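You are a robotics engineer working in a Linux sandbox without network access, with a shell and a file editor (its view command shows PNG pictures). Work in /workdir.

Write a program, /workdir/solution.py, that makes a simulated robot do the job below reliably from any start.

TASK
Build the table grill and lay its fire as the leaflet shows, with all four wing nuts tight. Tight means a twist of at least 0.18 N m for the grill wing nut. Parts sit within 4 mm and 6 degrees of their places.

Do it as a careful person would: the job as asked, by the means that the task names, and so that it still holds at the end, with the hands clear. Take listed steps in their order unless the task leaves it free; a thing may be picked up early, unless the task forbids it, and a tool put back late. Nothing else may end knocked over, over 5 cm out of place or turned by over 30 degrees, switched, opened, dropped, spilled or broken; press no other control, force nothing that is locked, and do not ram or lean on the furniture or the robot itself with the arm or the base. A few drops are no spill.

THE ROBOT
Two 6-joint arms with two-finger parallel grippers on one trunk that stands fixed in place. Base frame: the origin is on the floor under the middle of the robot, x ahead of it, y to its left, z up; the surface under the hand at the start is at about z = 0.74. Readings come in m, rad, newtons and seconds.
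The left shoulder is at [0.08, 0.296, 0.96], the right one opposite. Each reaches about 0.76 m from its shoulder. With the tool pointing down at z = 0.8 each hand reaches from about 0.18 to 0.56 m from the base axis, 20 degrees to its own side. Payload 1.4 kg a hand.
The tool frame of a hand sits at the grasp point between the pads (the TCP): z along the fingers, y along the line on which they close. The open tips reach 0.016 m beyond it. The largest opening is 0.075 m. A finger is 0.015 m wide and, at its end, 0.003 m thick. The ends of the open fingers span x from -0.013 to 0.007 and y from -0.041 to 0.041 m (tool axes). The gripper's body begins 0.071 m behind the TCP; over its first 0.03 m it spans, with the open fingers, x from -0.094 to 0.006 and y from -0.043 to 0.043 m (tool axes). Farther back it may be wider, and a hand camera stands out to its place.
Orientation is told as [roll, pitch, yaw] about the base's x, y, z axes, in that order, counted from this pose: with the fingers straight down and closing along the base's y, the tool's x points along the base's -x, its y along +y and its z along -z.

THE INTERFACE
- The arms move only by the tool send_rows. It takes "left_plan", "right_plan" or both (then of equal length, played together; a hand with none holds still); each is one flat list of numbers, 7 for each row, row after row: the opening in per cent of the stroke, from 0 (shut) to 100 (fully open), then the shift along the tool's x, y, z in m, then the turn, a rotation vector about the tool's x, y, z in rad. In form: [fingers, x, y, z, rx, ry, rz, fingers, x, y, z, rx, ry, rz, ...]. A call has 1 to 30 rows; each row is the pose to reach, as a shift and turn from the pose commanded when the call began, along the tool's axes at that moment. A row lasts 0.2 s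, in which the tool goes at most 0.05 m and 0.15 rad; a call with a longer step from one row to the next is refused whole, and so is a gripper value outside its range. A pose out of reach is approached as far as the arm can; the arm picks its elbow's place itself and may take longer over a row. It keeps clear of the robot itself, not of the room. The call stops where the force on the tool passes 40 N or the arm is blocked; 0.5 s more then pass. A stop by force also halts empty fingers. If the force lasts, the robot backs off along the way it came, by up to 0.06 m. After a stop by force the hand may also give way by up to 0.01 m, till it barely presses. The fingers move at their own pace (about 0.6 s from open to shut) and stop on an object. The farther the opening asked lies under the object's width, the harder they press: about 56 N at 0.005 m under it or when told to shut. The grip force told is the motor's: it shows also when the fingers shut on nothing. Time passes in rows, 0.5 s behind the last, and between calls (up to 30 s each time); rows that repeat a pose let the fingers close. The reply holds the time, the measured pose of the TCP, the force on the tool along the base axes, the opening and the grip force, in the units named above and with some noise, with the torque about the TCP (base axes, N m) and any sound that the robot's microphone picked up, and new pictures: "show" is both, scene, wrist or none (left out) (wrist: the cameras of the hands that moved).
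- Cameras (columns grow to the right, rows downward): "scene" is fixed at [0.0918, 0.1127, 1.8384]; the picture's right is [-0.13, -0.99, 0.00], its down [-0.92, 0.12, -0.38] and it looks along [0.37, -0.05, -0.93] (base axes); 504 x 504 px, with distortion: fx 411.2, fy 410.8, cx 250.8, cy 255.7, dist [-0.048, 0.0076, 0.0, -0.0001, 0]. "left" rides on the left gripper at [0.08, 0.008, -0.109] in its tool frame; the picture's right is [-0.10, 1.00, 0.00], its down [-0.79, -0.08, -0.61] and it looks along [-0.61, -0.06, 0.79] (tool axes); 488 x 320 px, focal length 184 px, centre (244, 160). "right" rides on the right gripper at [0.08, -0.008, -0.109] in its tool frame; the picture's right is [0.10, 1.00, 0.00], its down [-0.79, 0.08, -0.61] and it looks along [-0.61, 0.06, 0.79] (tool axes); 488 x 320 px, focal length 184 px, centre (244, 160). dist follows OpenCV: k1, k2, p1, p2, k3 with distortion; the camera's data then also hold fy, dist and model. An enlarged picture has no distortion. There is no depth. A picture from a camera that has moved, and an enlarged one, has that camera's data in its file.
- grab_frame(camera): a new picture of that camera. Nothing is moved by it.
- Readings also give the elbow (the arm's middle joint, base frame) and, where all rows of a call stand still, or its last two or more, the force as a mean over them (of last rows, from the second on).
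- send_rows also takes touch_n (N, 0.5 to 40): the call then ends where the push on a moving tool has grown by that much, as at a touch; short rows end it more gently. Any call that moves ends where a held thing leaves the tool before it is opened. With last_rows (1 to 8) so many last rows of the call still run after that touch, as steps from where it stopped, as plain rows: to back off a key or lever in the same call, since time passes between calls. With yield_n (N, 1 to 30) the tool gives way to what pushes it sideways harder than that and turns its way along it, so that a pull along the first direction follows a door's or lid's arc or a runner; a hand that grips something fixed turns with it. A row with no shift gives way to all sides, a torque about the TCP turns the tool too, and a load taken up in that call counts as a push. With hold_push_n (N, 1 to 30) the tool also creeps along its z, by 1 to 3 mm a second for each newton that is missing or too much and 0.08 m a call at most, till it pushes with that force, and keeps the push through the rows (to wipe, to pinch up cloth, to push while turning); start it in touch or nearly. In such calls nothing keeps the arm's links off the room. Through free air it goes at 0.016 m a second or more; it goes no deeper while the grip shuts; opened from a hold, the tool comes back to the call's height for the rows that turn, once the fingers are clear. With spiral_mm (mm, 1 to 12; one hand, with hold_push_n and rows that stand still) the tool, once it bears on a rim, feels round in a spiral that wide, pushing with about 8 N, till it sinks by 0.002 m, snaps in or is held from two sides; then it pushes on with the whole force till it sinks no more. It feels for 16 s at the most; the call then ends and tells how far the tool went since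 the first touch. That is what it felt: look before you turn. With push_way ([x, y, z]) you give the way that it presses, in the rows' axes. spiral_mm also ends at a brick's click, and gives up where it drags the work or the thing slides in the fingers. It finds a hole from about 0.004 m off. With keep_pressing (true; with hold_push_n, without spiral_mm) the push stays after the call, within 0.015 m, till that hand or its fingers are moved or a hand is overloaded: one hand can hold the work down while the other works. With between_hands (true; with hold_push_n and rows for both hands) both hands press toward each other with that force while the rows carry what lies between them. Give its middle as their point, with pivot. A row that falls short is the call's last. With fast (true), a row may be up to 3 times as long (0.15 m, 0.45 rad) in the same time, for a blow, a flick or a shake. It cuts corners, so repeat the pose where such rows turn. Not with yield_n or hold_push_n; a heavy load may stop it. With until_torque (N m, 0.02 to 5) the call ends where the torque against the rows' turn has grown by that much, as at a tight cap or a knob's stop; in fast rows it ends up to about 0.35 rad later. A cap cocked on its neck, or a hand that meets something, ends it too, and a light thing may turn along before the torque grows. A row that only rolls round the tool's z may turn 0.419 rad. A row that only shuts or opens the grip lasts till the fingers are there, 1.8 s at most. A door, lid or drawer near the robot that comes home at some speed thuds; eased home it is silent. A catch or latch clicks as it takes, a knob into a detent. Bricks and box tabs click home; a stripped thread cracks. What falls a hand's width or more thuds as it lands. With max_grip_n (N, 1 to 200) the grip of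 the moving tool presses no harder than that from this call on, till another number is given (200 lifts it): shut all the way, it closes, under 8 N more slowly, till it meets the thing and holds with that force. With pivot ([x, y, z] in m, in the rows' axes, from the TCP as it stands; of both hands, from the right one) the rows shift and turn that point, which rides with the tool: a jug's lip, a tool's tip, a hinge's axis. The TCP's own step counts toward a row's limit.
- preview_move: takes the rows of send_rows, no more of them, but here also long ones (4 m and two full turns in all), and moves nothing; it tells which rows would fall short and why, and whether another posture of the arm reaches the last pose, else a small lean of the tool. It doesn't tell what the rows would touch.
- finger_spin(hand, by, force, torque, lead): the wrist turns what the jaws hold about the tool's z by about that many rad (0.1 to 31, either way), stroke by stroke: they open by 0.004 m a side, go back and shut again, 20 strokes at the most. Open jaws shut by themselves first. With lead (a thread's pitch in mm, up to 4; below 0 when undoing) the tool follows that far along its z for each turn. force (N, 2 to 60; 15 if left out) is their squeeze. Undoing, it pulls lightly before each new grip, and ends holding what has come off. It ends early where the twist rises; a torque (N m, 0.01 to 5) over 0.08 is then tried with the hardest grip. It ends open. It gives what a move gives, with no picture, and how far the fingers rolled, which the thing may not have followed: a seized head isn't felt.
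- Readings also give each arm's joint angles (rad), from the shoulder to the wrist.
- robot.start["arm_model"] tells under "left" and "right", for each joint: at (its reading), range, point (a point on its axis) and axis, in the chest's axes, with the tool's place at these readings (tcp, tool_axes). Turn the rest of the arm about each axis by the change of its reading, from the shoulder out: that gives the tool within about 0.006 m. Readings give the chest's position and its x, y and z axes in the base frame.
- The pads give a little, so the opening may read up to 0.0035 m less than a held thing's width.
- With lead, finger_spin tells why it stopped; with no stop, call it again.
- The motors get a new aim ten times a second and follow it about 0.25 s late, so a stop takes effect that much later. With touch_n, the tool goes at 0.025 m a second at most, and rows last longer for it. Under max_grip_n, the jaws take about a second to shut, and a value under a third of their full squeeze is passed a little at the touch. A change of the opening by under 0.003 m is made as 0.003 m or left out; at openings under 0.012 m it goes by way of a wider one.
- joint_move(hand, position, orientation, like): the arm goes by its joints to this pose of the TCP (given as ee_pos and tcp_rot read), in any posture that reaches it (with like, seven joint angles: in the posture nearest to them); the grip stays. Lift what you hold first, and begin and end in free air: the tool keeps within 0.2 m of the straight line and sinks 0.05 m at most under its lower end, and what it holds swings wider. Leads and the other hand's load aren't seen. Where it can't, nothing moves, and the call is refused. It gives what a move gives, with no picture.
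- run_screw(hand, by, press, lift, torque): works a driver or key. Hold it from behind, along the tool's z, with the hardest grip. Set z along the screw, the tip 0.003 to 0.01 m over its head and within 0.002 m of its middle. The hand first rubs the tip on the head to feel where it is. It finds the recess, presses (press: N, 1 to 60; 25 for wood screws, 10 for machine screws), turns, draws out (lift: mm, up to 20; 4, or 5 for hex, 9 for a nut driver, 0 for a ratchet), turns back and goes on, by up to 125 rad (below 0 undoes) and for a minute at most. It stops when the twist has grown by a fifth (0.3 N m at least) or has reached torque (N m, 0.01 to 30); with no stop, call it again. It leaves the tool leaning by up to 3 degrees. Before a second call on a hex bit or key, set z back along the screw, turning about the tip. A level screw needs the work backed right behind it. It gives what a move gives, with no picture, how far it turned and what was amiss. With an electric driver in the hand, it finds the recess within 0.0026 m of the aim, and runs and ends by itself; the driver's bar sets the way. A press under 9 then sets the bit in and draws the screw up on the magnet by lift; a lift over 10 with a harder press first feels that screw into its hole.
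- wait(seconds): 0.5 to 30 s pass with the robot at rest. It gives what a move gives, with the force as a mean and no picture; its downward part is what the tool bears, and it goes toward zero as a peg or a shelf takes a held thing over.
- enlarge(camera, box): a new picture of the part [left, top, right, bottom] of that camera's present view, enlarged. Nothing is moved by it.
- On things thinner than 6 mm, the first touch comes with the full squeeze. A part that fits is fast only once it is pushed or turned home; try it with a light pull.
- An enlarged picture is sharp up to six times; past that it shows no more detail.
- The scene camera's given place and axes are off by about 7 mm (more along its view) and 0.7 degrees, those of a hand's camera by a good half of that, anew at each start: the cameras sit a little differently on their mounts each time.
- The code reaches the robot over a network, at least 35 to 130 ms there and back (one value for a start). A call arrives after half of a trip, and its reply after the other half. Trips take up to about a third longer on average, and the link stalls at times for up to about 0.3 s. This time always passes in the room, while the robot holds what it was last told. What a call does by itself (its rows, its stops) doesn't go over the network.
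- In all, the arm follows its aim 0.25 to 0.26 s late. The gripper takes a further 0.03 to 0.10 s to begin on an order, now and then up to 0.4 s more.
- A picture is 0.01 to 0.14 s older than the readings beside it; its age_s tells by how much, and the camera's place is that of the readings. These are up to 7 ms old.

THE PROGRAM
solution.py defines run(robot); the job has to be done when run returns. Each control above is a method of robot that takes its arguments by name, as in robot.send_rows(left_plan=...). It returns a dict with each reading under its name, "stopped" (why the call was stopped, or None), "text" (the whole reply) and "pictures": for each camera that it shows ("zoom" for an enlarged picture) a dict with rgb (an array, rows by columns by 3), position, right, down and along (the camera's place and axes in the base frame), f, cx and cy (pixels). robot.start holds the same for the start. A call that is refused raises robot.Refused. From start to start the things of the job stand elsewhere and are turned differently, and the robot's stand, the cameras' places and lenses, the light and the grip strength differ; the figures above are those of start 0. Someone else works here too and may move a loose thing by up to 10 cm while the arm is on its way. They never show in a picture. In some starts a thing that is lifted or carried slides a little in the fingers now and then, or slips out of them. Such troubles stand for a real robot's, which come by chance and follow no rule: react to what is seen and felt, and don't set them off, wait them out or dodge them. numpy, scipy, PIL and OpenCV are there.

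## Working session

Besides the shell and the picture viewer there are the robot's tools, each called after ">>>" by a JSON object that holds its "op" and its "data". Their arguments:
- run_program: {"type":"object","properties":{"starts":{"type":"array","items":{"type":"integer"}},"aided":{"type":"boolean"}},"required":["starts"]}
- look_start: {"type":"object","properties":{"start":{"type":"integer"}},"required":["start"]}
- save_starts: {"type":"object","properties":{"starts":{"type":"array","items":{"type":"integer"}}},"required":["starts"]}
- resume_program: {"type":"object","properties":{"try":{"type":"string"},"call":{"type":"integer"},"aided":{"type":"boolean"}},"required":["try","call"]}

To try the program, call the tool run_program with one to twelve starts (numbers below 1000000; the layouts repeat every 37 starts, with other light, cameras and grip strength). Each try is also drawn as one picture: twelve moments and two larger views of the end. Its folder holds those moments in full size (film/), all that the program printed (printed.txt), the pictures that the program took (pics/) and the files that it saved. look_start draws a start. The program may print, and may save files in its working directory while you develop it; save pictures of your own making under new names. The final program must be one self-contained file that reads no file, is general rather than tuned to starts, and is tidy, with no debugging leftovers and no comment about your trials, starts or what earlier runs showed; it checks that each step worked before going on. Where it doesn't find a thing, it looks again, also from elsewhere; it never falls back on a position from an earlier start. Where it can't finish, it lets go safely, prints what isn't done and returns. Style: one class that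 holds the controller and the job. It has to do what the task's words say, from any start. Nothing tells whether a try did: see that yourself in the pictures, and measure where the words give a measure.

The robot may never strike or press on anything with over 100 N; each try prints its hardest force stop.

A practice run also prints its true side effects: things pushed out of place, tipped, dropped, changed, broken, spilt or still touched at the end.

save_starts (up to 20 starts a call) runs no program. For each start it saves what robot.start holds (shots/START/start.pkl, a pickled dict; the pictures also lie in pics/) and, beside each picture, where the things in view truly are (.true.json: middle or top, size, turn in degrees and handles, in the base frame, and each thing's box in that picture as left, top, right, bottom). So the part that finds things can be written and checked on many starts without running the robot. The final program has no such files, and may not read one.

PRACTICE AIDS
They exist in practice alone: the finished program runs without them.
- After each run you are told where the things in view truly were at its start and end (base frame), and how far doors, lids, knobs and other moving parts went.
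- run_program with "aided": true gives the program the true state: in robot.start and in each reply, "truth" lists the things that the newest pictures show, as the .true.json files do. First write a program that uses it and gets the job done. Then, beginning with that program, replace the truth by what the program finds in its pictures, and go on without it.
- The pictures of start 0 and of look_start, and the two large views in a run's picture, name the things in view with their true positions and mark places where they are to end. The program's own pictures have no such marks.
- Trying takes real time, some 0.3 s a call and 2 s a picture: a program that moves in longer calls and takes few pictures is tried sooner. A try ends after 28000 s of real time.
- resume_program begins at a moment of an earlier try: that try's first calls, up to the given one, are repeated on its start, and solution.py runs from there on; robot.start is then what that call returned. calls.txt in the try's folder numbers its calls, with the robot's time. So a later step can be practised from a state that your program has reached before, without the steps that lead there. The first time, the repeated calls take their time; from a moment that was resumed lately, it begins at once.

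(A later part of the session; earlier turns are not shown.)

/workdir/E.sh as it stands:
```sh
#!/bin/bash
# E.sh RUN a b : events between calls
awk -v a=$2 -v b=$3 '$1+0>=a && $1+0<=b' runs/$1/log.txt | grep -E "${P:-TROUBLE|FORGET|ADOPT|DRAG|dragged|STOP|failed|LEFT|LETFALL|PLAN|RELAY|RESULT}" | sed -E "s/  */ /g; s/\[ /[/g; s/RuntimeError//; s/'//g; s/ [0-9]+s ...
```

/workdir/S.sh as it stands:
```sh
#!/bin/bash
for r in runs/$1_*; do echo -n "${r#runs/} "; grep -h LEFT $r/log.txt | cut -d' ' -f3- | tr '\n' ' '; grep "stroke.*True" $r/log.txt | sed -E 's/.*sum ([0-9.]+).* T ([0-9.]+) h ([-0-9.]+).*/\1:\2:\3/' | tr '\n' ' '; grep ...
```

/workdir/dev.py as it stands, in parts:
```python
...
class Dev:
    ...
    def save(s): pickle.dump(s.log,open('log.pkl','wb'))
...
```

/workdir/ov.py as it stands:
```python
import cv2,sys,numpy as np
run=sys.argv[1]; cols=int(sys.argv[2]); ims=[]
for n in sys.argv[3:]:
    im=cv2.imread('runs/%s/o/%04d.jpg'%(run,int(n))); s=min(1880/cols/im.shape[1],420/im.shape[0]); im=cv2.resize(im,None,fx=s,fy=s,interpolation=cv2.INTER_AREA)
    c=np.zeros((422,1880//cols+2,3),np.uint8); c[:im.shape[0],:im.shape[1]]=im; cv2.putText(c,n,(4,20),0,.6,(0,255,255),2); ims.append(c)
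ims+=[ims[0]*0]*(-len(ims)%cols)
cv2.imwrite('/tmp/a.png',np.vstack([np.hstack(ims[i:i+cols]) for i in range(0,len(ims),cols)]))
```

>>> {"op": "run_program", "data": {"starts": [111,113,116,117,120,123,124,125,126,129,130,134]}}

```text
start 111: the program ran to its end; ended at 1872 s after 1833 calls; force stops 0; side effects: none; picture: runs/070_start111/film.png
truly, at the start (base frame, m): grill foot plate middle [0.464, 0.054, 0.752], turned 90.0 degrees; ash pan middle [0.373, 0.306, 0.748], turned -151.0 degrees; grill leg middle [0.585, 0.231, 0.789], turned -90.0 degrees; grill leg middle [0.585, 0.187, 0.789], turned -90.0 degrees; grill leg middle [0.585, 0.143, 0.789], turned -90.0 degrees; grill leg middle [0.585, 0.099, 0.789], turned -90.0 degrees; fire bowl middle [0.59, 0.388, 0.762], turned 98.0 degrees; grill handle middle [0.304, -0.079, 0.747], turned 16.0 degrees; grill handle middle [0.262, 0.161, 0.747], turned 0.0 degrees; charcoal grate middle [0.587, -0.216, 0.747], turned -79.0 degrees; charcoal log middle [0.278, -0.306, 0.754], turned -96.0 degrees; charcoal log middle [0.357, -0.362, 0.754], turned 96.0 degrees; charcoal log middle [0.436, -0.35, 0.754], turned 157.0 degrees; wood-wool firelighter middle [0.292, -0.183, 0.755], turned 140.0 degrees; wood-wool firelighter middle [0.3, -0.243, 0.755], turned -170.0 degrees; cooking rack middle [0.423, -0.176, 0.759], turned -103.0 degrees
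truly, at the end (base frame, m): grill foot plate middle [0.464, 0.054, 0.752], turned 90.0 degrees; ash pan middle [0.462, 0.056, 0.754], turned 90.0 degrees; grill leg middle [0.519, -0.046, 0.791], turned 89.0 degrees; grill leg middle [0.409, -0.046, 0.791], turned 178.0 degrees; grill leg middle [0.518, 0.155, 0.791], turned -91.0 degrees; grill leg middle [0.408, 0.154, 0.791], turned -92.0 degrees; fire bowl middle [0.463, 0.055, 0.788], turned -90.0 degrees; grill handle middle [0.463, -0.046, 0.818], turned -91.0 degrees; grill handle middle [0.463, 0.154, 0.818], turned 90.0 degrees; charcoal grate middle [0.462, 0.054, 0.776], turned -90.0 degrees; charcoal log middle [0.463, 0.054, 0.788], turned 90.0 degrees; charcoal log middle [0.463, 0.106, 0.788], turned -90.0 degrees; charcoal log middle [0.462, 0.001, 0.788], turned -90.0 degrees; wood-wool firelighter middle [0.461, 0.026, 0.789], turned -2.0 degrees; wood-wool firelighter middle [0.462, 0.079, 0.789], turned -133.0 degrees; cooking rack middle [0.462, 0.054, 0.825], turned -90.0 degrees
Trouble: the log slipped out of the fingers

start 113: the program ran to its end; ended at 1920 s after 1908 calls; force stops 0; side effects: none; picture: runs/070_start113/film.png
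truly, at the start (base frame, m): grill foot plate middle [0.476, 0.143, 0.752], turned -89.0 degrees; ash pan middle [0.391, 0.429, 0.748], turned 93.0 degrees; grill leg middle [0.585, 0.281, 0.789], turned -90.0 degrees; grill leg middle [0.585, 0.237, 0.789], turned -90.0 degrees; grill leg middle [0.585, 0.193, 0.789], turned -90.0 degrees; grill leg middle [0.585, 0.149, 0.789], turned -90.0 degrees; fire bowl middle [0.587, 0.44, 0.762], turned 9.0 degrees; grill handle middle [0.326, 0.22, 0.747], turned 2.0 degrees; grill handle middle [0.303, -0.04, 0.747], turned -1.0 degrees; charcoal grate middle [0.618, -0.156, 0.747], turned 180.0 degrees; charcoal log middle [0.34, -0.337, 0.754], turned -3.0 degrees; charcoal log middle [0.533, -0.373, 0.754], turned 56.0 degrees; charcoal log middle [0.542, -0.066, 0.754], turned 4.0 degrees; wood-wool firelighter middle [0.263, -0.113, 0.755], turned -107.0 degrees; wood-wool firelighter middle [0.43, -0.296, 0.755], turned -71.0 degrees; cooking rack middle [0.415, -0.163, 0.759], turned 119.0 degrees
truly, at the end (base frame, m): grill foot plate middle [0.472, 0.143, 0.752], turned -91.0 degrees; ash pan middle [0.472, 0.144, 0.754], turned 89.0 degrees; grill leg middle [0.526, 0.042, 0.791], turned -93.0 degrees; grill leg middle [0.416, 0.044, 0.791], turned 178.0 degrees; grill leg middle [0.528, 0.243, 0.791], turned 178.0 degrees; grill leg middle [0.419, 0.244, 0.791], turned -93.0 degrees; fire bowl middle [0.472, 0.143, 0.788], turned -90.0 degrees; grill handle middle [0.473, 0.243, 0.818], turned -90.0 degrees; grill handle middle [0.471, 0.043, 0.818], turned -90.0 degrees; charcoal grate middle [0.473, 0.144, 0.776], turned 90.0 degrees; charcoal log middle [0.473, 0.09, 0.788], turned -90.0 degrees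; charcoal log middle [0.474, 0.142, 0.788], turned 90.0 degrees; charcoal log middle [0.474, 0.196, 0.788], turned -90.0 degrees; wood-wool firelighter middle [0.473, 0.115, 0.789], turned -126.0 degrees; wood-wool firelighter middle [0.472, 0.168, 0.789], turned -123.0 degrees; cooking rack middle [0.47, 0.144, 0.825], turned 90.0 degrees
Trouble: the handle does not go home
Trouble: the log slipped out of the fingers
Trouble: the rack slipped out of the fingers

start 116: the program ran to its end; ended at 2548 s after 2189 calls; force stops 0; side effects: none; picture: runs/070_start116/film.png
truly, at the start (base frame, m): grill foot plate middle [0.331, 0.032, 0.752], turned 91.0 degrees; ash pan middle [0.26, 0.323, 0.748], turned -91.0 degrees; grill leg middle [0.485, 0.181, 0.789], turned -90.0 degrees; grill leg middle [0.485, 0.137, 0.789], turned -90.0 degrees; grill leg middle [0.485, 0.093, 0.789], turned -90.0 degrees; grill leg middle [0.485, 0.049, 0.789], turned -90.0 degrees; fire bowl middle [0.491, 0.354, 0.762], turned 107.0 degrees; grill handle middle [0.184, 0.093, 0.747], turned 9.0 degrees; grill handle middle [0.194, -0.103, 0.747], turned -18.0 degrees; charcoal grate middle [0.604, -0.309, 0.747], turned -162.0 degrees; charcoal log middle [0.228, -0.289, 0.754], turned -149.0 degrees; charcoal log middle [0.514, -0.181, 0.754], turned -23.0 degrees; charcoal log middle [0.277, -0.427, 0.754], turned -144.0 degrees; wood-wool firelighter middle [0.342, -0.458, 0.755], turned -150.0 degrees; wood-wool firelighter middle [0.448, -0.152, 0.755], turned 179.0 degrees; cooking rack middle [0.363, -0.248, 0.759], turned -82.0 degrees
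truly, at the end (base frame, m): grill foot plate middle [0.331, 0.032, 0.752], turned 91.0 degrees; ash pan middle [0.331, 0.033, 0.754], turned 91.0 degrees; grill leg middle [0.388, -0.067, 0.791], turned -1.0 degrees; grill leg middle [0.278, -0.069, 0.791], turned 179.0 degrees; grill leg middle [0.384, 0.132, 0.791], turned -91.0 degrees; grill leg middle [0.274, 0.131, 0.791], turned 1.0 degrees; fire bowl middle [0.331, 0.032, 0.788], turned -89.0 degrees; grill handle middle [0.333, -0.067, 0.818], turned 91.0 degrees; grill handle middle [0.33, 0.132, 0.818], turned -89.0 degrees; charcoal grate middle [0.604, -0.309, 0.747], turned -162.0 degrees; charcoal log middle [0.228, -0.289, 0.754], turned -149.0 degrees; charcoal log middle [0.514, -0.181, 0.754], turned -23.0 degrees; charcoal log middle [0.277, -0.427, 0.754], turned -144.0 degrees; wood-wool firelighter middle [0.342, -0.458, 0.755], turned -150.0 degrees; wood-wool firelighter middle [0.448, -0.152, 0.755], turned 179.0 degrees; cooking rack middle [0.363, -0.248, 0.759], turned -82.0 degrees
Trouble: the nut is not where it was
Trouble: the nut is not where it was
Trouble: the left arm was stopped on its way: out of reach
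Trouble: the nut is not where it was
Trouble: the left arm was stopped on its way: out of reach
Trouble: the nut is not where it was
Trouble: the nut is not where it was
TimeoutError: too many troubles

start 117: the program ran to its end; ended at 2441 s after 2131 calls; force stops 0; side effects: none; picture: runs/070_start117/film.png
truly, at the start (base frame, m): grill foot plate middle [0.509, 0.073, 0.752], turned -89.0 degrees; ash pan middle [0.483, 0.395, 0.748], turned -172.0 degrees; grill leg middle [0.635, 0.231, 0.789], turned -90.0 degrees; grill leg middle [0.635, 0.187, 0.789], turned -90.0 degrees; grill leg middle [0.635, 0.143, 0.789], turned -90.0 degrees; grill leg middle [0.635, 0.099, 0.789], turned -90.0 degrees; fire bowl middle [0.714, 0.438, 0.762], turned 20.0 degrees; grill handle middle [0.413, 0.226, 0.747], turned -89.0 degrees; grill handle middle [0.374, 0.04, 0.747], turned 0.0 degrees; charcoal grate middle [0.596, -0.209, 0.747], turned 86.0 degrees; charcoal log middle [0.361, -0.347, 0.754], turned -94.0 degrees; charcoal log middle [0.669, -0.333, 0.754], turned 112.0 degrees; charcoal log middle [0.339, -0.252, 0.754], turned -31.0 degrees; wood-wool firelighter middle [0.521, -0.364, 0.755], turned -179.0 degrees; wood-wool firelighter middle [0.327, -0.016, 0.755], turned 34.0 degrees; cooking rack middle [0.458, -0.202, 0.759], turned -97.0 degrees
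truly, at the end (base frame, m): grill foot plate middle [0.509, 0.073, 0.752], turned -89.0 degrees; ash pan middle [0.509, 0.073, 0.754], turned 90.0 degrees; grill leg middle [0.563, 0.173, 0.791], turned 1.0 degrees; grill leg middle [0.565, -0.027, 0.791], turned 179.0 degrees; grill leg middle [0.455, -0.028, 0.791], turned -90.0 degrees; grill leg middle [0.453, 0.172, 0.791], turned 178.0 degrees; fire bowl middle [0.508, 0.073, 0.788], turned -90.0 degrees; grill handle middle [0.51, -0.028, 0.818], turned -90.0 degrees; grill handle middle [0.508, 0.172, 0.818], turned 91.0 degrees; charcoal grate middle [0.509, 0.072, 0.776], turned 90.0 degrees; charcoal log middle [0.509, 0.072, 0.788], turned -90.0 degrees; charcoal log middle [0.509, 0.125, 0.788], turned 90.0 degrees; charcoal log middle [0.511, 0.02, 0.788], turned -90.0 degrees; wood-wool firelighter middle [0.509, 0.098, 0.789], turned -7.0 degrees; wood-wool firelighter middle [0.508, 0.047, 0.789], turned -153.0 degrees; cooking rack middle [0.508, 0.074, 0.825], turned -90.0 degrees

start 120: the program ran to its end; ended at 1735 s after 1598 calls; force stops 0; side effects: none; picture: runs/070_start120/film.png
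truly, at the start (base frame, m): grill foot plate middle [0.415, 0.14, 0.752], turned -99.0 degrees; ash pan middle [0.325, 0.5, 0.748], turned 96.0 degrees; grill leg middle [0.535, 0.281, 0.789], turned -90.0 degrees; grill leg middle [0.535, 0.237, 0.789], turned -90.0 degrees; grill leg middle [0.535, 0.193, 0.789], turned -90.0 degrees; grill leg middle [0.535, 0.149, 0.789], turned -90.0 degrees; fire bowl middle [0.507, 0.472, 0.762], turned -97.0 degrees; grill handle middle [0.257, 0.372, 0.747], turned -95.0 degrees; grill handle middle [0.215, 0.003, 0.747], turned -166.0 degrees; charcoal grate middle [0.581, -0.139, 0.747], turned 100.0 degrees; charcoal log middle [0.54, -0.261, 0.754], turned -90.0 degrees; charcoal log middle [0.289, -0.271, 0.754], turned -42.0 degrees; charcoal log middle [0.606, 0.039, 0.754], turned -64.0 degrees; wood-wool firelighter middle [0.233, 0.116, 0.755], turned 176.0 degrees; wood-wool firelighter middle [0.391, -0.266, 0.755], turned -103.0 degrees; cooking rack middle [0.358, -0.104, 0.759], turned -43.0 degrees
truly, at the end (base frame, m): grill foot plate middle [0.415, 0.14, 0.752], turned -99.0 degrees; ash pan middle [0.415, 0.139, 0.754], turned 81.0 degrees; grill leg middle [0.376, 0.247, 0.791], turned -10.0 degrees; grill leg middle [0.485, 0.23, 0.791], turned 79.0 degrees; grill leg middle [0.345, 0.05, 0.791], turned 79.0 degrees; grill leg middle [0.454, 0.033, 0.791], turned 79.0 degrees; fire bowl middle [0.415, 0.14, 0.788], turned -99.0 degrees; grill handle middle [0.399, 0.04, 0.818], turned -98.0 degrees; grill handle middle [0.431, 0.239, 0.818], turned 81.0 degrees; charcoal grate middle [0.416, 0.14, 0.776], turned -99.0 degrees; charcoal log middle [0.407, 0.088, 0.788], turned -98.0 degrees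; charcoal log middle [0.415, 0.14, 0.788], turned 81.0 degrees; charcoal log middle [0.422, 0.192, 0.788], turned -99.0 degrees; wood-wool firelighter middle [0.411, 0.114, 0.789], turned 144.0 degrees; wood-wool firelighter middle [0.42, 0.166, 0.789], turned -120.0 degrees; cooking rack middle [0.416, 0.142, 0.825], turned -99.0 degrees

start 123: the program ran to its end; ended at 1622 s after 1614 calls; force stops 0; side effects: none; picture: runs/070_start123/film.png
truly, at the start (base frame, m): grill foot plate middle [0.392, 0.043, 0.752], turned -94.0 degrees; ash pan middle [0.355, 0.278, 0.748], turned 101.0 degrees; grill leg middle [0.535, 0.181, 0.789], turned -90.0 degrees; grill leg middle [0.535, 0.137, 0.789], turned -90.0 degrees; grill leg middle [0.535, 0.093, 0.789], turned -90.0 degrees; grill leg middle [0.535, 0.049, 0.789], turned -90.0 degrees; fire bowl middle [0.539, 0.374, 0.762], turned 95.0 degrees; grill handle middle [0.238, 0.098, 0.747], turned -1.0 degrees; grill handle middle [0.274, -0.069, 0.747], turned 6.0 degrees; charcoal grate middle [0.558, -0.224, 0.747], turned -94.0 degrees; charcoal log middle [0.326, -0.371, 0.754], turned 98.0 degrees; charcoal log middle [0.654, -0.405, 0.754], turned -101.0 degrees; charcoal log middle [0.452, -0.331, 0.754], turned 161.0 degrees; wood-wool firelighter middle [0.329, -0.517, 0.755], turned 156.0 degrees; wood-wool firelighter middle [0.228, -0.079, 0.755], turned -99.0 degrees; cooking rack middle [0.296, -0.242, 0.759], turned -20.0 degrees
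truly, at the end (base frame, m): grill foot plate middle [0.392, 0.043, 0.752], turned -94.0 degrees; ash pan middle [0.394, 0.042, 0.754], turned -94.0 degrees; grill leg middle [0.454, 0.139, 0.791], turned 174.0 degrees; grill leg middle [0.344, 0.146, 0.791], turned 174.0 degrees; grill leg middle [0.441, -0.061, 0.791], turned -95.0 degrees; grill leg middle [0.331, -0.054, 0.791], turned 84.0 degrees; fire bowl middle [0.393, 0.042, 0.788], turned -94.0 degrees; grill handle middle [0.399, 0.142, 0.818], turned 86.0 degrees; grill handle middle [0.387, -0.058, 0.818], turned -93.0 degrees; charcoal grate middle [0.393, 0.042, 0.776], turned -93.0 degrees; charcoal log middle [0.392, 0.044, 0.788], turned -93.0 degrees; charcoal log middle [0.39, -0.01, 0.788], turned -93.0 degrees; charcoal log middle [0.395, 0.096, 0.788], turned -93.0 degrees; wood-wool firelighter middle [0.396, 0.071, 0.789], turned 27.0 degrees; wood-wool firelighter middle [0.391, 0.016, 0.789], turned -140.0 degrees; cooking rack middle [0.392, 0.042, 0.825], turned -93.0 degrees

start 124: the program ran to its end; ended at 1824 s after 1755 calls; force stops 0; side effects: none; picture: runs/070_start124/film.png
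truly, at the start (base frame, m): grill foot plate middle [0.45, 0.153, 0.752], turned -73.0 degrees; ash pan middle [0.377, 0.434, 0.748], turned -99.0 degrees; grill leg middle [0.585, 0.281, 0.789], turned -90.0 degrees; grill leg middle [0.585, 0.237, 0.789], turned -90.0 degrees; grill leg middle [0.585, 0.193, 0.789], turned -90.0 degrees; grill leg middle [0.585, 0.149, 0.789], turned -90.0 degrees; fire bowl middle [0.573, 0.433, 0.762], turned -88.0 degrees; grill handle middle [0.278, 0.174, 0.747], turned 34.0 degrees; grill handle middle [0.307, -0.026, 0.747], turned 179.0 degrees; charcoal grate middle [0.583, -0.103, 0.747], turned 174.0 degrees; charcoal log middle [0.33, -0.317, 0.754], turned 49.0 degrees; charcoal log middle [0.367, -0.228, 0.754], turned 98.0 degrees; charcoal log middle [0.593, -0.294, 0.754], turned -87.0 degrees; wood-wool firelighter middle [0.278, 0.077, 0.755], turned 102.0 degrees; wood-wool firelighter middle [0.267, -0.153, 0.755], turned -117.0 degrees; cooking rack middle [0.42, -0.103, 0.759], turned -93.0 degrees
truly, at the end (base frame, m): grill foot plate middle [0.45, 0.153, 0.752], turned -73.0 degrees; ash pan middle [0.45, 0.153, 0.754], turned 107.0 degrees; grill leg middle [0.532, 0.073, 0.791], turned -73.0 degrees; grill leg middle [0.427, 0.041, 0.791], turned -75.0 degrees; grill leg middle [0.474, 0.265, 0.791], turned -74.0 degrees; grill leg middle [0.368, 0.233, 0.791], turned -75.0 degrees; fire bowl middle [0.45, 0.153, 0.788], turned -73.0 degrees; grill handle middle [0.479, 0.057, 0.818], turned 107.0 degrees; grill handle middle [0.421, 0.248, 0.818], turned -72.0 degrees; charcoal grate middle [0.451, 0.151, 0.776], turned -73.0 degrees; charcoal log middle [0.449, 0.152, 0.788], turned -73.0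 degrees; charcoal log middle [0.468, 0.1, 0.788], turned 108.0 degrees; charcoal log middle [0.433, 0.201, 0.788], turned -73.0 degrees; wood-wool firelighter middle [0.443, 0.178, 0.789], turned 170.0 degrees; wood-wool firelighter middle [0.456, 0.127, 0.789], turned -17.0 degrees; cooking rack middle [0.449, 0.154, 0.825], turned -73.0 degrees

start 125: the program ran to its end; ended at 2417 s after 2416 calls; force stops 0; side effects: none; picture: runs/070_start125/film.png
truly, at the start (base frame, m): grill foot plate middle [0.394, 0.21, 0.752], turned -86.0 degrees; ash pan middle [0.356, 0.602, 0.748], turned 154.0 degrees; grill leg middle [0.535, 0.331, 0.789], turned -90.0 degrees; grill leg middle [0.535, 0.287, 0.789], turned -90.0 degrees; grill leg middle [0.535, 0.243, 0.789], turned -90.0 degrees; grill leg middle [0.535, 0.199, 0.789], turned -90.0 degrees; fire bowl middle [0.612, 0.509, 0.762], turned -8.0 degrees; grill handle middle [0.272, 0.248, 0.747], turned 6.0 degrees; grill handle middle [0.241, 0.019, 0.747], turned -6.0 degrees; charcoal grate middle [0.589, -0.14, 0.747], turned 82.0 degrees; charcoal log middle [0.25, -0.166, 0.754], turned 8.0 degrees; charcoal log middle [0.309, 0.029, 0.754], turned 11.0 degrees; charcoal log middle [0.406, -0.325, 0.754], turned -10.0 degrees; wood-wool firelighter middle [0.45, -0.186, 0.755], turned 64.0 degrees; wood-wool firelighter middle [0.491, 0.028, 0.755], turned -92.0 degrees; cooking rack middle [0.398, -0.037, 0.759], turned -92.0 degrees
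truly, at the end (base frame, m): grill foot plate middle [0.394, 0.21, 0.752], turned -86.0 degrees; ash pan middle [0.395, 0.21, 0.754], turned 94.0 degrees; grill leg middle [0.457, 0.114, 0.791], turned -177.0 degrees; grill leg middle [0.347, 0.106, 0.791], turned -178.0 degrees; grill leg middle [0.441, 0.314, 0.791], turned -176.0 degrees; grill leg middle [0.331, 0.306, 0.791], turned -176.0 degrees; fire bowl middle [0.394, 0.21, 0.788], turned -85.0 degrees; grill handle middle [0.402, 0.11, 0.818], turned 94.0 degrees; grill handle middle [0.386, 0.31, 0.818], turned 95.0 degrees; charcoal grate middle [0.589, -0.14, 0.747], turned 82.0 degrees; charcoal log middle [0.309, 0.029, 0.754], turned 11.0 degrees; charcoal log middle [0.406, -0.325, 0.754], turned -10.0 degrees; wood-wool firelighter middle [0.45, -0.186, 0.755], turned 64.0 degrees; wood-wool firelighter middle [0.491, 0.028, 0.755], turned -92.0 degrees; cooking rack middle [0.398, -0.037, 0.759], turned -92.0 degrees; wind shield middle [0.534, 0.095, 0.783], turned -90.0 degrees
Trouble: the nut is not where it was
Trouble: the nut is not found
Trouble: the nut is not where it was
Trouble: the nut is not where it was
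Trouble: the nut is not found
Trouble: the nut is not where it was
Trouble: the nut is not found
TimeoutError: too many troubles

start 126: the program ran to its end; ended at 2202 s after 2123 calls; force stops 0; side effects: none; picture: runs/070_start126/film.png
truly, at the start (base frame, m): grill foot plate middle [0.457, 0.04, 0.752], turned -84.0 degrees; ash pan middle [0.342, 0.383, 0.748], turned -95.0 degrees; grill leg middle [0.585, 0.181, 0.789], turned -90.0 degrees; grill leg middle [0.585, 0.137, 0.789], turned -90.0 degrees; grill leg middle [0.585, 0.093, 0.789], turned -90.0 degrees; grill leg middle [0.585, 0.049, 0.789], turned -90.0 degrees; fire bowl middle [0.63, 0.383, 0.762], turned -85.0 degrees; grill handle middle [0.29, 0.088, 0.747], turned 19.0 degrees; grill handle middle [0.322, -0.084, 0.747], turned 166.0 degrees; charcoal grate middle [0.56, -0.251, 0.747], turned -79.0 degrees; charcoal log middle [0.692, -0.363, 0.754], turned -15.0 degrees; charcoal log middle [0.351, -0.377, 0.754], turned -148.0 degrees; charcoal log middle [0.469, -0.462, 0.754], turned 121.0 degrees; wood-wool firelighter middle [0.261, -0.165, 0.755], turned -164.0 degrees; wood-wool firelighter middle [0.324, -0.247, 0.755], turned 30.0 degrees; cooking rack middle [0.432, -0.212, 0.759], turned -91.0 degrees
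truly, at the end (base frame, m): grill foot plate middle [0.457, 0.04, 0.752], turned -84.0 degrees; ash pan middle [0.457, 0.04, 0.754], turned 96.0 degrees; grill leg middle [0.521, -0.054, 0.791], turned -176.0 degrees; grill leg middle [0.412, -0.065, 0.791], turned -176.0 degrees; grill leg middle [0.392, 0.134, 0.791], turned -86.0 degrees; fire bowl middle [0.456, 0.04, 0.788], turned -84.0 degrees; grill handle middle [0.446, 0.139, 0.818], turned 96.0 degrees; grill handle middle [0.466, -0.06, 0.818], turned 95.0 degrees; charcoal grate middle [0.456, 0.041, 0.776], turned -84.0 degrees; charcoal log middle [0.449, 0.093, 0.788], turned 96.0 degrees; charcoal log middle [0.455, 0.04, 0.788], turned -84.0 degrees; charcoal log middle [0.462, -0.012, 0.788], turned -84.0 degrees; wood-wool firelighter middle [0.452, 0.068, 0.789], turned -139.0 degrees; wood-wool firelighter middle [0.458, 0.013, 0.789], turned -150.0 degrees; cooking rack middle [0.457, 0.039, 0.825], turned -84.0 degrees; wind shield middle [0.508, 0.045, 0.828], turned -84.0 degrees
Trouble: the log does not sit in its place

start 129: the program ran to its end; ended at 2034 s after 1835 calls; force stops 0; side effects: none; picture: runs/070_start129/film.png
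truly, at the start (base frame, m): grill foot plate middle [0.425, 0.148, 0.752], turned -87.0 degrees; ash pan middle [0.334, 0.59, 0.748], turned 82.0 degrees; grill leg middle [0.535, 0.281, 0.789], turned -90.0 degrees; grill leg middle [0.535, 0.237, 0.789], turned -90.0 degrees; grill leg middle [0.535, 0.193, 0.789], turned -90.0 degrees; grill leg middle [0.535, 0.149, 0.789], turned -90.0 degrees; fire bowl middle [0.6, 0.527, 0.762], turned -34.0 degrees; grill handle middle [0.495, 0.355, 0.747], turned -81.0 degrees; grill handle middle [0.288, -0.255, 0.747], turned -114.0 degrees; charcoal grate middle [0.461, -0.142, 0.747], turned -85.0 degrees; charcoal log middle [0.26, -0.345, 0.754], turned -26.0 degrees; charcoal log middle [0.66, -0.206, 0.754], turned 3.0 degrees; charcoal log middle [0.725, -0.084, 0.754], turned -144.0 degrees; wood-wool firelighter middle [0.221, 0.041, 0.755], turned -148.0 degrees; wood-wool firelighter middle [0.397, -0.276, 0.755], turned 150.0 degrees; cooking rack middle [0.278, -0.109, 0.759], turned -47.0 degrees
truly, at the end (base frame, m): grill foot plate middle [0.425, 0.148, 0.752], turned -87.0 degrees; ash pan middle [0.423, 0.149, 0.754], turned -87.0 degrees; grill leg middle [0.484, 0.051, 0.791], turned 91.0 degrees; grill leg middle [0.375, 0.046, 0.791], turned -179.0 degrees; grill leg middle [0.475, 0.251, 0.791], turned -179.0 degrees; grill leg middle [0.364, 0.245, 0.791], turned -178.0 degrees; fire bowl middle [0.425, 0.148, 0.788], turned -87.0 degrees; grill handle middle [0.429, 0.048, 0.818], turned -86.0 degrees; grill handle middle [0.42, 0.248, 0.818], turned -87.0 degrees; charcoal grate middle [0.427, 0.149, 0.776], turned 93.0 degrees; charcoal log middle [0.429, 0.094, 0.788], turned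 -88.0 degrees; charcoal log middle [0.426, 0.147, 0.788], turned 92.0 degrees; charcoal log middle [0.423, 0.201, 0.788], turned -87.0 degrees; wood-wool firelighter middle [0.425, 0.175, 0.789], turned 13.0 degrees; wood-wool firelighter middle [0.427, 0.122, 0.789], turned -166.0 degrees; cooking rack middle [0.425, 0.15, 0.825], turned -87.0 degrees
Trouble: the log slipped out of the fingers

start 130: the program ran to its end; ended at 1749 s after 1679 calls; force stops 0; side effects: none; picture: runs/070_start130/film.png
truly, at the start (base frame, m): grill foot plate middle [0.371, 0.176, 0.752], turned -82.0 degrees; ash pan middle [0.341, 0.527, 0.748], turned -156.0 degrees; grill leg middle [0.535, 0.281, 0.789], turned -90.0 degrees; grill leg middle [0.535, 0.237, 0.789], turned -90.0 degrees; grill leg middle [0.535, 0.193, 0.789], turned -90.0 degrees; grill leg middle [0.535, 0.149, 0.789], turned -90.0 degrees; fire bowl middle [0.576, 0.505, 0.762], turned 102.0 degrees; grill handle middle [0.248, 0.206, 0.747], turned 4.0 degrees; grill handle middle [0.225, -0.1, 0.747], turned 165.0 degrees; charcoal grate middle [0.605, -0.167, 0.747], turned -176.0 degrees; charcoal log middle [0.435, -0.42, 0.754], turned -131.0 degrees; charcoal log middle [0.288, -0.306, 0.754], turned -72.0 degrees; charcoal log middle [0.54, -0.315, 0.754], turned -35.0 degrees; wood-wool firelighter middle [0.321, -0.141, 0.755], turned 178.0 degrees; wood-wool firelighter middle [0.507, -0.056, 0.755], turned -157.0 degrees; cooking rack middle [0.421, -0.068, 0.759], turned -84.0 degrees
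truly, at the end (base frame, m): grill foot plate middle [0.371, 0.176, 0.752], turned -82.0 degrees; ash pan middle [0.371, 0.176, 0.754], turned 99.0 degrees; grill leg middle [0.44, 0.085, 0.791], turned -174.0 degrees; grill leg middle [0.331, 0.069, 0.791], turned -174.0 degrees; grill leg middle [0.41, 0.282, 0.791], turned -172.0 degrees; grill leg middle [0.302, 0.266, 0.791], turned -174.0 degrees; fire bowl middle [0.371, 0.175, 0.788], turned -82.0 degrees; grill handle middle [0.385, 0.077, 0.818], turned 99.0 degrees; grill handle middle [0.356, 0.275, 0.818], turned 99.0 degrees; charcoal grate middle [0.372, 0.175, 0.776], turned -82.0 degrees; charcoal log middle [0.363, 0.227, 0.788], turned 98.0 degrees; charcoal log middle [0.378, 0.122, 0.788], turned 98.0 degrees; charcoal log middle [0.372, 0.174, 0.788], turned -82.0 degrees; wood-wool firelighter middle [0.375, 0.149, 0.789], turned -106.0 degrees; wood-wool firelighter middle [0.368, 0.199, 0.789], turned 8.0 degrees; cooking rack middle [0.37, 0.175, 0.825], turned -82.0 degrees

start 134: the program ran to its end; ended at 879 s after 798 calls; force stops 0; side effects: none; picture: runs/070_start134/film.png
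truly, at the start (base frame, m): grill foot plate middle [0.393, 0.006, 0.752], turned -91.0 degrees; ash pan middle [0.343, 0.517, 0.748], turned -66.0 degrees; grill leg middle [0.535, 0.181, 0.789], turned -90.0 degrees; grill leg middle [0.535, 0.137, 0.789], turned -90.0 degrees; grill leg middle [0.535, 0.093, 0.789], turned -90.0 degrees; grill leg middle [0.535, 0.049, 0.789], turned -90.0 degrees; fire bowl middle [0.509, 0.403, 0.762], turned 83.0 degrees; grill handle middle [0.35, 0.218, 0.747], turned -79.0 degrees; grill handle middle [0.5, -0.035, 0.747], turned 177.0 degrees; charcoal grate middle [0.511, -0.232, 0.747], turned -93.0 degrees; charcoal log middle [0.26, -0.392, 0.754], turned -173.0 degrees; charcoal log middle [0.395, -0.429, 0.754], turned -86.0 degrees; charcoal log middle [0.632, -0.326, 0.754], turned 41.0 degrees; wood-wool firelighter middle [0.225, -0.042, 0.755], turned 6.0 degrees; wood-wool firelighter middle [0.278, 0.16, 0.755], turned 32.0 degrees; cooking rack middle [0.329, -0.251, 0.759], turned -100.0 degrees
truly, at the end (base frame, m): grill foot plate middle [0.393, 0.006, 0.752], turned -91.0 degrees; ash pan middle [0.392, 0.008, 0.754], turned -91.0 degrees; grill leg middle [0.336, -0.093, 0.791], turned 179.0 degrees; grill leg middle [0.449, 0.105, 0.791], turned 89.0 degrees; grill leg middle [0.339, 0.107, 0.791], turned 89.0 degrees; grill leg middle [0.446, -0.094, 0.791], turned -1.0 degrees; fire bowl middle [0.392, 0.008, 0.788], turned -91.0 degrees; grill handle middle [0.39, -0.093, 0.818], turned 89.0 degrees; grill handle middle [0.505, -0.075, 0.747], turned 179.0 degrees; charcoal grate middle [0.511, -0.232, 0.747], turned -93.0 degrees; charcoal log middle [0.26, -0.392, 0.754], turned -173.0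 degrees; charcoal log middle [0.395, -0.429, 0.754], turned -86.0 degrees; charcoal log middle [0.632, -0.326, 0.754], turned 41.0 degrees; wood-wool firelighter middle [0.225, -0.042, 0.755], turned 6.0 degrees; wood-wool firelighter middle [0.278, 0.16, 0.755], turned 32.0 degrees; cooking rack middle [0.329, -0.251, 0.759], turned -100.0 degrees
solution.py:2562: RuntimeWarning: invalid value encountered in arccos
  s.log('DRAG',plan.part.name,plan.arm.name,a[:2,3]*1000,'by',plan.shift[:2]*1000,'at',apply(plan.take,(0.0015,0,.016))*1000,'lean %.0f p %.0f'%(np.degrees(np.arccos(-T[2,2])),plan.press))
Trouble: the right hand does not get into place
Trouble: the right hand does not get into place
Trouble: the right hand does not get into place
Trouble: the right hand does not get into place
Trouble: the right hand does not get into place
Trouble: the right hand does not get into place
Trouble: the right hand does not get into place
TimeoutError: too many troubles
```

```bash
cd /workdir; ./S.sh 070 | cut -c1-200; for r in 116 125; do echo == $r; n=$(grep -m1 "DONE handle" runs/070_start$r/log.txt | cut -d' ' -f1); P="TROUBLE|FORGET|ADOPT|DRAG|dragged|PLAN|RELAY" N=34 W=120 ./E.sh 070_start$r $n 9999; done
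```

```text
070_start111 LEFT [] 37.1:0.49:0.9 37.6:0.40:0.6 37.6:0.53:-2.0 36.4:0.49:1.2  [ 2.1 -1.8 0.1 0.2 -0.4 5.5]   1 bowl home 1 log slipped out of the fingers 1 shield home 
070_start113 LEFT [] 38.6:0.44:0.6 37.2:0.53:-1.0 36.7:0.42:1.0 37.6:0.45:-1.1  [-0.1 1.2 0. 9.5 -0.7 3. ]   3 handle home 
070_start116   d.nt=0; d.log('LEFT',d.build()); d.finish() 36.5:0.43:-0.3 37.1:0.39:0.7 37.7:0.40:-0.1  [ 0.4 -2. 5.7 -1.6 -0.1 7.8]  
070_start117 LEFT [] 38.4:0.45:-0.2 38.1:0.39:-0.5 36.8:0.45:-0.1 37.7:0.52:0.7  [ 0.9 -0.9 0.1 -3. 0.3 -3.1]  
070_start120 LEFT [] 37.6:0.46:0.0 37.6:0.43:-0.3 36.8:0.40:-0.0 36.4:0.51:0.1  [ 0.4 0.8 -0.3 -0.3 4.7 -0.8]  
070_start123 LEFT [] 37.6:0.39:0.7 36.4:0.44:-0.1 36.4:0.42:0.4 37.1:0.41:-0.2  [-1.9 -0.3 -0.3 0.6 -7.4 -1. ]  
070_start124 LEFT [] 36.3:0.40:2.1 37.9:0.44:2.0 38.5:0.41:2.0 39.0:0.56:2.1 39.6:0.48:2.2 40.0:0.54:2.2 40.5:0.70:2.1 37.6:0.47:-0.3 36.4:0.41:1.7 36.6:0.45:1.2  [-0.5 1.8 0.1 8.2 0.1 0.5]   1 log ho
070_start125   d.nt=0; d.log('LEFT',d.build()); d.finish() 36.5:0.41:0.8 36.7:0.40:1.8 37.5:0.40:-0.3  [-2.3 -0.1 5.9 -1.2 1.1 4.9]  
070_start126 LEFT [] 36.6:0.49:0.3 36.6:0.57:-0.8 37.7:0.42:-0.8 37.7:0.43:0.5  [-1.3 0.3 -0.8 -1.4 3.2 -2.6]   1 log home 
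070_start129 LEFT [] 36.5:0.46:-0.1 37.6:0.40:1.3 36.9:0.43:0.9 39.1:0.46:0.8  [-1.2 1.2 -0.3 3.8 -2.2 2.4]  
070_start130 LEFT [] 36.7:0.53:0.5 36.8:0.42:1.0 38.8:0.49:1.0 36.4:0.42:0.9  [-1.6 -0.7 -0.1 5.4 3.3 0.8]  
070_start134   d.nt=0; d.log('LEFT',d.build()); d.finish()  [-0.1 -0.4 0.5 5.4 0.6 -1.7]  
== 116
688 PLAN nut 29 left cost 0.8 seat [100 55] pad [0. 0. 12] tilt -0 L 0.00 from [299 543]
811 PLAN nut 28 left cost 0.6 seat [100 -55] pad [0. 0. 8.] tilt 0 L 0.00 from [339 204]
938 PLAN nut 27 left cost 0.8 seat [-100 55] pad [0. 0. 12] tilt -0 L 0.00 from [214 461]
1054 DRAG nut 33 left [171 257] by [80 0.] at [-3.1 4. 20] lean 29 p 5
1069 ADOPT nut [178 247 752] up [0. 80 -60] 
1069 dragged [(array([7.5, -10]), 47)]
1069 PLAN nut 38 left cost 5.4 seat table pad [-0. 3. 8.1] tilt -29 L 0.00 from [178 247]
1072 FORGET nut 38 [178 247 752]
1072 TROUBLE nut (the nut is not where it was) [take, take, approach]
1102 ADOPT nut [179 247 752] up [0. 80 -60] 
1102 PLAN nut 39 left cost 7.4 seat table pad [-0. 3. 8.1] tilt -29 L 0.00 from [179 247]
1105 FORGET nut 39 [179 247 752]
1105 TROUBLE nut (the nut is not where it was) [take, take, approach]
1371 ADOPT nut [182 249 739] up [0. -0. 100] 
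1371 DRAG nut 40 left [183 246] by [73 30] at [-22 9.8 20] lean 23 p 4
1372 dragged []
1372 TROUBLE nut (the left arm was stopped on its way: out of reach) [drag, drag, approach, travel]
1375 PLAN nut 40 left cost 10 seat table pad [15 0. 16] tilt -30 L -0.25 from [183 246]
1378 FORGET nut 40 [183 246 740]
1378 TROUBLE nut (the nut is not where it was) [take, take, approach]
1644 ADOPT nut [183 248 740] up [-0. 0. 100] 
1644 DRAG nut 41 left [183 248] by [73 30] at [-22 8.8 21] lean 40 p 5
1645 dragged []
1645 TROUBLE nut (the left arm was stopped on its way: out of reach) [drag, drag, approach, travel]
1648 PLAN nut 41 left cost 12 seat table pad [15 0. 16] tilt -30 L -0.25 from [183 248]
1651 FORGET nut 41 [183 248 740]
1651 TROUBLE nut (the nut is not where it was) [take, take, approach]
1917 ADOPT nut [178 247 752] up [0. 80 -60] 
1917 DRAG nut 42 left [178 247] by [73 30] at [0.1 8.6 -2.6] lean 57 p 5
1920 FORGET nut 42 [178 247 752]
1920 dragged []
1920 TROUBLE nut (the nut is not where it was) [drag, drag, approach]
2186 ADOPT nut [180 244 752] up [-0. 80 -60] 
2186 DRAG nut 43 left [179 244] by [80 0.] at [4.1 3.2 -9.5] lean 23 p 4
== 125
792 PLAN nut 28 left cost 0.6 seat [100 55] pad [0. 0. 8.] tilt 0 L 0.00 from [317 399]
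928 PLAN nut 30 left cost 0.6 seat [100 -55] pad [0. 0. 8.] tilt -0 L 0.00 from [428 391]
1053 PLAN nut 29 left cost 0.6 seat [-100 55] pad [0. 0. 8.] tilt -0 L 0.00 from [485 391]
1213 ADOPT nut [238 294 752] up [-0. 80 -60] 
1319 ADOPT nut [239 294 752] up [-0. 80 -60] 
1414 TROUBLE nut (the nut is not found) []
1423 ADOPT nut [239 293 752] up [-0. 80 -60] 
1427 ADOPT nut [239 294 752] up [-0. 80 -60] 
1427 PLAN nut 39 left cost 2.9 seat table pad [-0. 2.4 10] tilt 1 L 0.00 from [239 294]
1430 FORGET nut 39 [239 294 752]
1430 TROUBLE nut (the nut is not where it was) [take, take, approach]
1439 ADOPT nut [240 293 752] up [-0. 80 -60] 
1585 ADOPT nut [238 293 752] up [-0. 80 -60] 
1691 ADOPT nut [239 298 739] up [-0. -0. 100] 
1691 PLAN nut 42 left cost 0.9 seat [-100 -55] pad [0. 0. 12] tilt -7 L 0.00 from [239 298]
1694 FORGET nut 42 [239 298 740]
1694 TROUBLE nut (the nut is not where it was) [mount, take, take, approach]
2033 TROUBLE nut (the nut is not found) []
2042 ADOPT nut [239 294 752] up [-0. 80 -60] 
2046 ADOPT nut [237 295 752] up [-0. 80 -60] 
2046 PLAN nut 44 left cost 4.6 seat table pad [-0. 2.8 10] tilt -14 L 0.00 from [238 295]
2049 FORGET nut 44 [238 295 752]
2049 TROUBLE nut (the nut is not where it was) [take, take, approach]
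2057 ADOPT nut [239 294 752] up [-0. 80 -60] 
2299 ADOPT nut [239 294 752] up [0. 80 -60] 
2400 TROUBLE nut (the nut is not found) []
2409 ADOPT nut [239 294 752] up [0. 80 -60] 
2413 ADOPT nut [238 294 752] up [0. 80 -60] 
2413 PLAN nut 48 left cost 4.9 seat table pad [-0. 1.8 9.6] tilt 16 L 0.00 from [238 294]
2416 FORGET nut 48 [238 294 752]
2416 TROUBLE nut (the nut is not where it was) [take, take, approach]
```

```bash
cd /workdir && P="TROUBLE|FORGET|ADOPT|DRAG|dragged|PLAN handle|RELAY" N=26 W=130 ./E.sh 070_start134 0 9999
```

```text
70 ADOPT nut [311 378 739] up [0. 0. 100] 
70 ADOPT nut [366 277 739] up [0. 0. 100] 
83 ADOPT leg stand [537 116 741] up [-0.2 -0. 100] 
129 ADOPT nut [217 339 739] up [-0. -0. 100] 
184 RELAY to [400 0. 740] -90 up 1.00
433 PLAN handle 19 left cost 0.6 seat table pad [0. 0. 9.] tilt -0 L 0.00 from [350 219]
452 RELAY to [240 60 740] 180 up 1.00
460 PLAN handle 19 right cost 0.6 seat [100 0.] pad [0. 0. 9.] tilt 0 L 0.00 from [238 63]
509 DRAG handle 18 left [503 -33] by [-11 -27] at [-4.7 81 13] lean nan p 0
529 ADOPT handle [503 -46 741] up [-0. -0.1 100] 
529 dragged [(array([1.1, -12]), -1)]
529 DRAG handle 34 left [504 -46] by [-11 -27] at [-4. 80 13] lean 6 p 0
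545 ADOPT handle [505 -61 741] up [-0. -0.1 100] 
545 dragged [(array([1.3, -15]), 1)]
545 PLAN handle 35 right cost 5.4 seat table pad [0. 0. 11] tilt -0 L 0.18 from [505 -61]
567 TROUBLE handle (the right hand does not get into place) [take, take, grasp, close_in]
569 PLAN handle 35 right cost 7.1 seat table pad [0. 25 11] tilt 7 L 0.18 from [505 -61]
599 TROUBLE handle (the right hand does not get into place) [take, take, grasp, close_in]
601 PLAN handle 35 right cost 8.3 seat table pad [0. 0. 11] tilt -0 L 0.18 from [505 -61]
626 TROUBLE handle (the right hand does not get into place) [take, take, grasp, close_in]
628 PLAN handle 35 right cost 9.8 seat table pad [0. 25 11] tilt 15 L 0.18 from [505 -61]
651 TROUBLE handle (the right hand does not get into place) [take, take, grasp, close_in]
653 PLAN handle 35 right cost 11 seat table pad [0. 25 11] tilt -0 L 0.18 from [505 -61]
679 TROUBLE handle (the right hand does not get into place) [take, take, grasp, close_in]
681 DRAG handle 35 left [505 -61] by [-11 -27] at [-3.8 80 13] lean 6 p 0
708 ADOPT handle [501 -84 749] up [-1.9 -1.2 100] askew
```

```bash
cd /workdir && P="see nut" N=8 ./E.sh 070_start116 1066 1106; P="see nut|ADOPT" N=14 ./E.sh 070_start125 1205 1431; P="TROUBLE|FORGET|ADOPT|DRAG|dragged|PLAN handle|RELAY" N=26 W=130 ./E.sh 070_start134 700 9999; python3 ov.py 070_start116 3 1069 1072 1105 && cp /tmp/a.png /tmp/b.png && python3 ov.py 070_start125 3 1427 1430 2049 && python3 -c "
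from PIL import Image
a=Image.open('/tmp/a.png');b=Image.open('/tmp/b.png');c=Image.new('RGB',(max(a.width,b.width),a.height+b.height));c.paste(b,(0,0));c.paste(a,(0,b.height));c.thumbnail((1600,1600));c.save('/tmp/c.png');print(c.size)"
```

```text
1069 see nut 38 0.68 45 [-0.1 -0.2 0.1 -0.3 3.7 -2.9] m0.1
1072 see nut 38 0.34 118 [-0.3 0.4 2.2 -4. -30 21] m1.2
1072 see nut 38 0.39 125 [-0.4 -0.3 2.6 -3.1 -13 69] m1.1
1102 see nut 39 0.58 56 [0.1 -0. -0.2 -0.1 3.4 -2.3] m0.1
1105 see nut 39 0.32 117 [-0.7 -0.1 0.9 -2.3 -25 16] m1.1
1105 see nut 39 0.40 126 [-0.7 -0.6 1.2 -1.6 -12 73] m0.9
1213 ADOPT nut [238 294 752] up [-0. 80 -60] 
1213 see nut 36 0.70 44 [0.1 0.1 0. 0. -3. 2. ] m0.1
1319 ADOPT nut [239 294 752] up [-0. 80 -60] 
1319 see nut 37 0.62 41 [-0. -0.3 -0.1 0.1 1.1 -0.7] m0.1
1423 ADOPT nut [239 293 752] up [-0. 80 -60] 
1423 see nut 38 0.57 49 [0.1 -0.1 0. -0. 0.3 -0.3] m0.0
1427 ADOPT nut [239 294 752] up [-0. 80 -60] 
1427 see nut 39 0.42 104 [-0. -0.3 0.2 0.6 -0.4 0.1] m0.2
1430 see nut 39 0.30 117 [1.1 -0.3 -0.1 1.2 -1.7 2.7] m0.3
1430 see nut 39 0.38 119 [-0.6 0.1 -0.8 0. -1.2 137] m1.2
708 ADOPT handle [501 -84 749] up [-1.9 -1.2 100] askew
708 dragged [(array([-3.9, -22]), 1)]
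708 PLAN handle 36 right cost 5.6 seat table pad [0. 25 11] tilt 7 L 0.18 from [501 -83]
739 TROUBLE handle (the right hand does not get into place) [take, take, grasp, close_in]
741 PLAN handle 36 right cost 7.8 seat table pad [0. 25 11] tilt -0 L 0.18 from [507 -76]
769 TROUBLE handle (the right hand does not get into place) [take, take, grasp, close_in]
771 PLAN handle 36 right cost 9.3 seat table pad [0. 25 11] tilt -0 L 0.18 from [506 -77]
798 FORGET handle 36 [505 -77 785]
798 TROUBLE handle (the handle slipped out of the fingers) [take, take, withdraw, move, move, drive, send, send, call]
(1600, 717)
```

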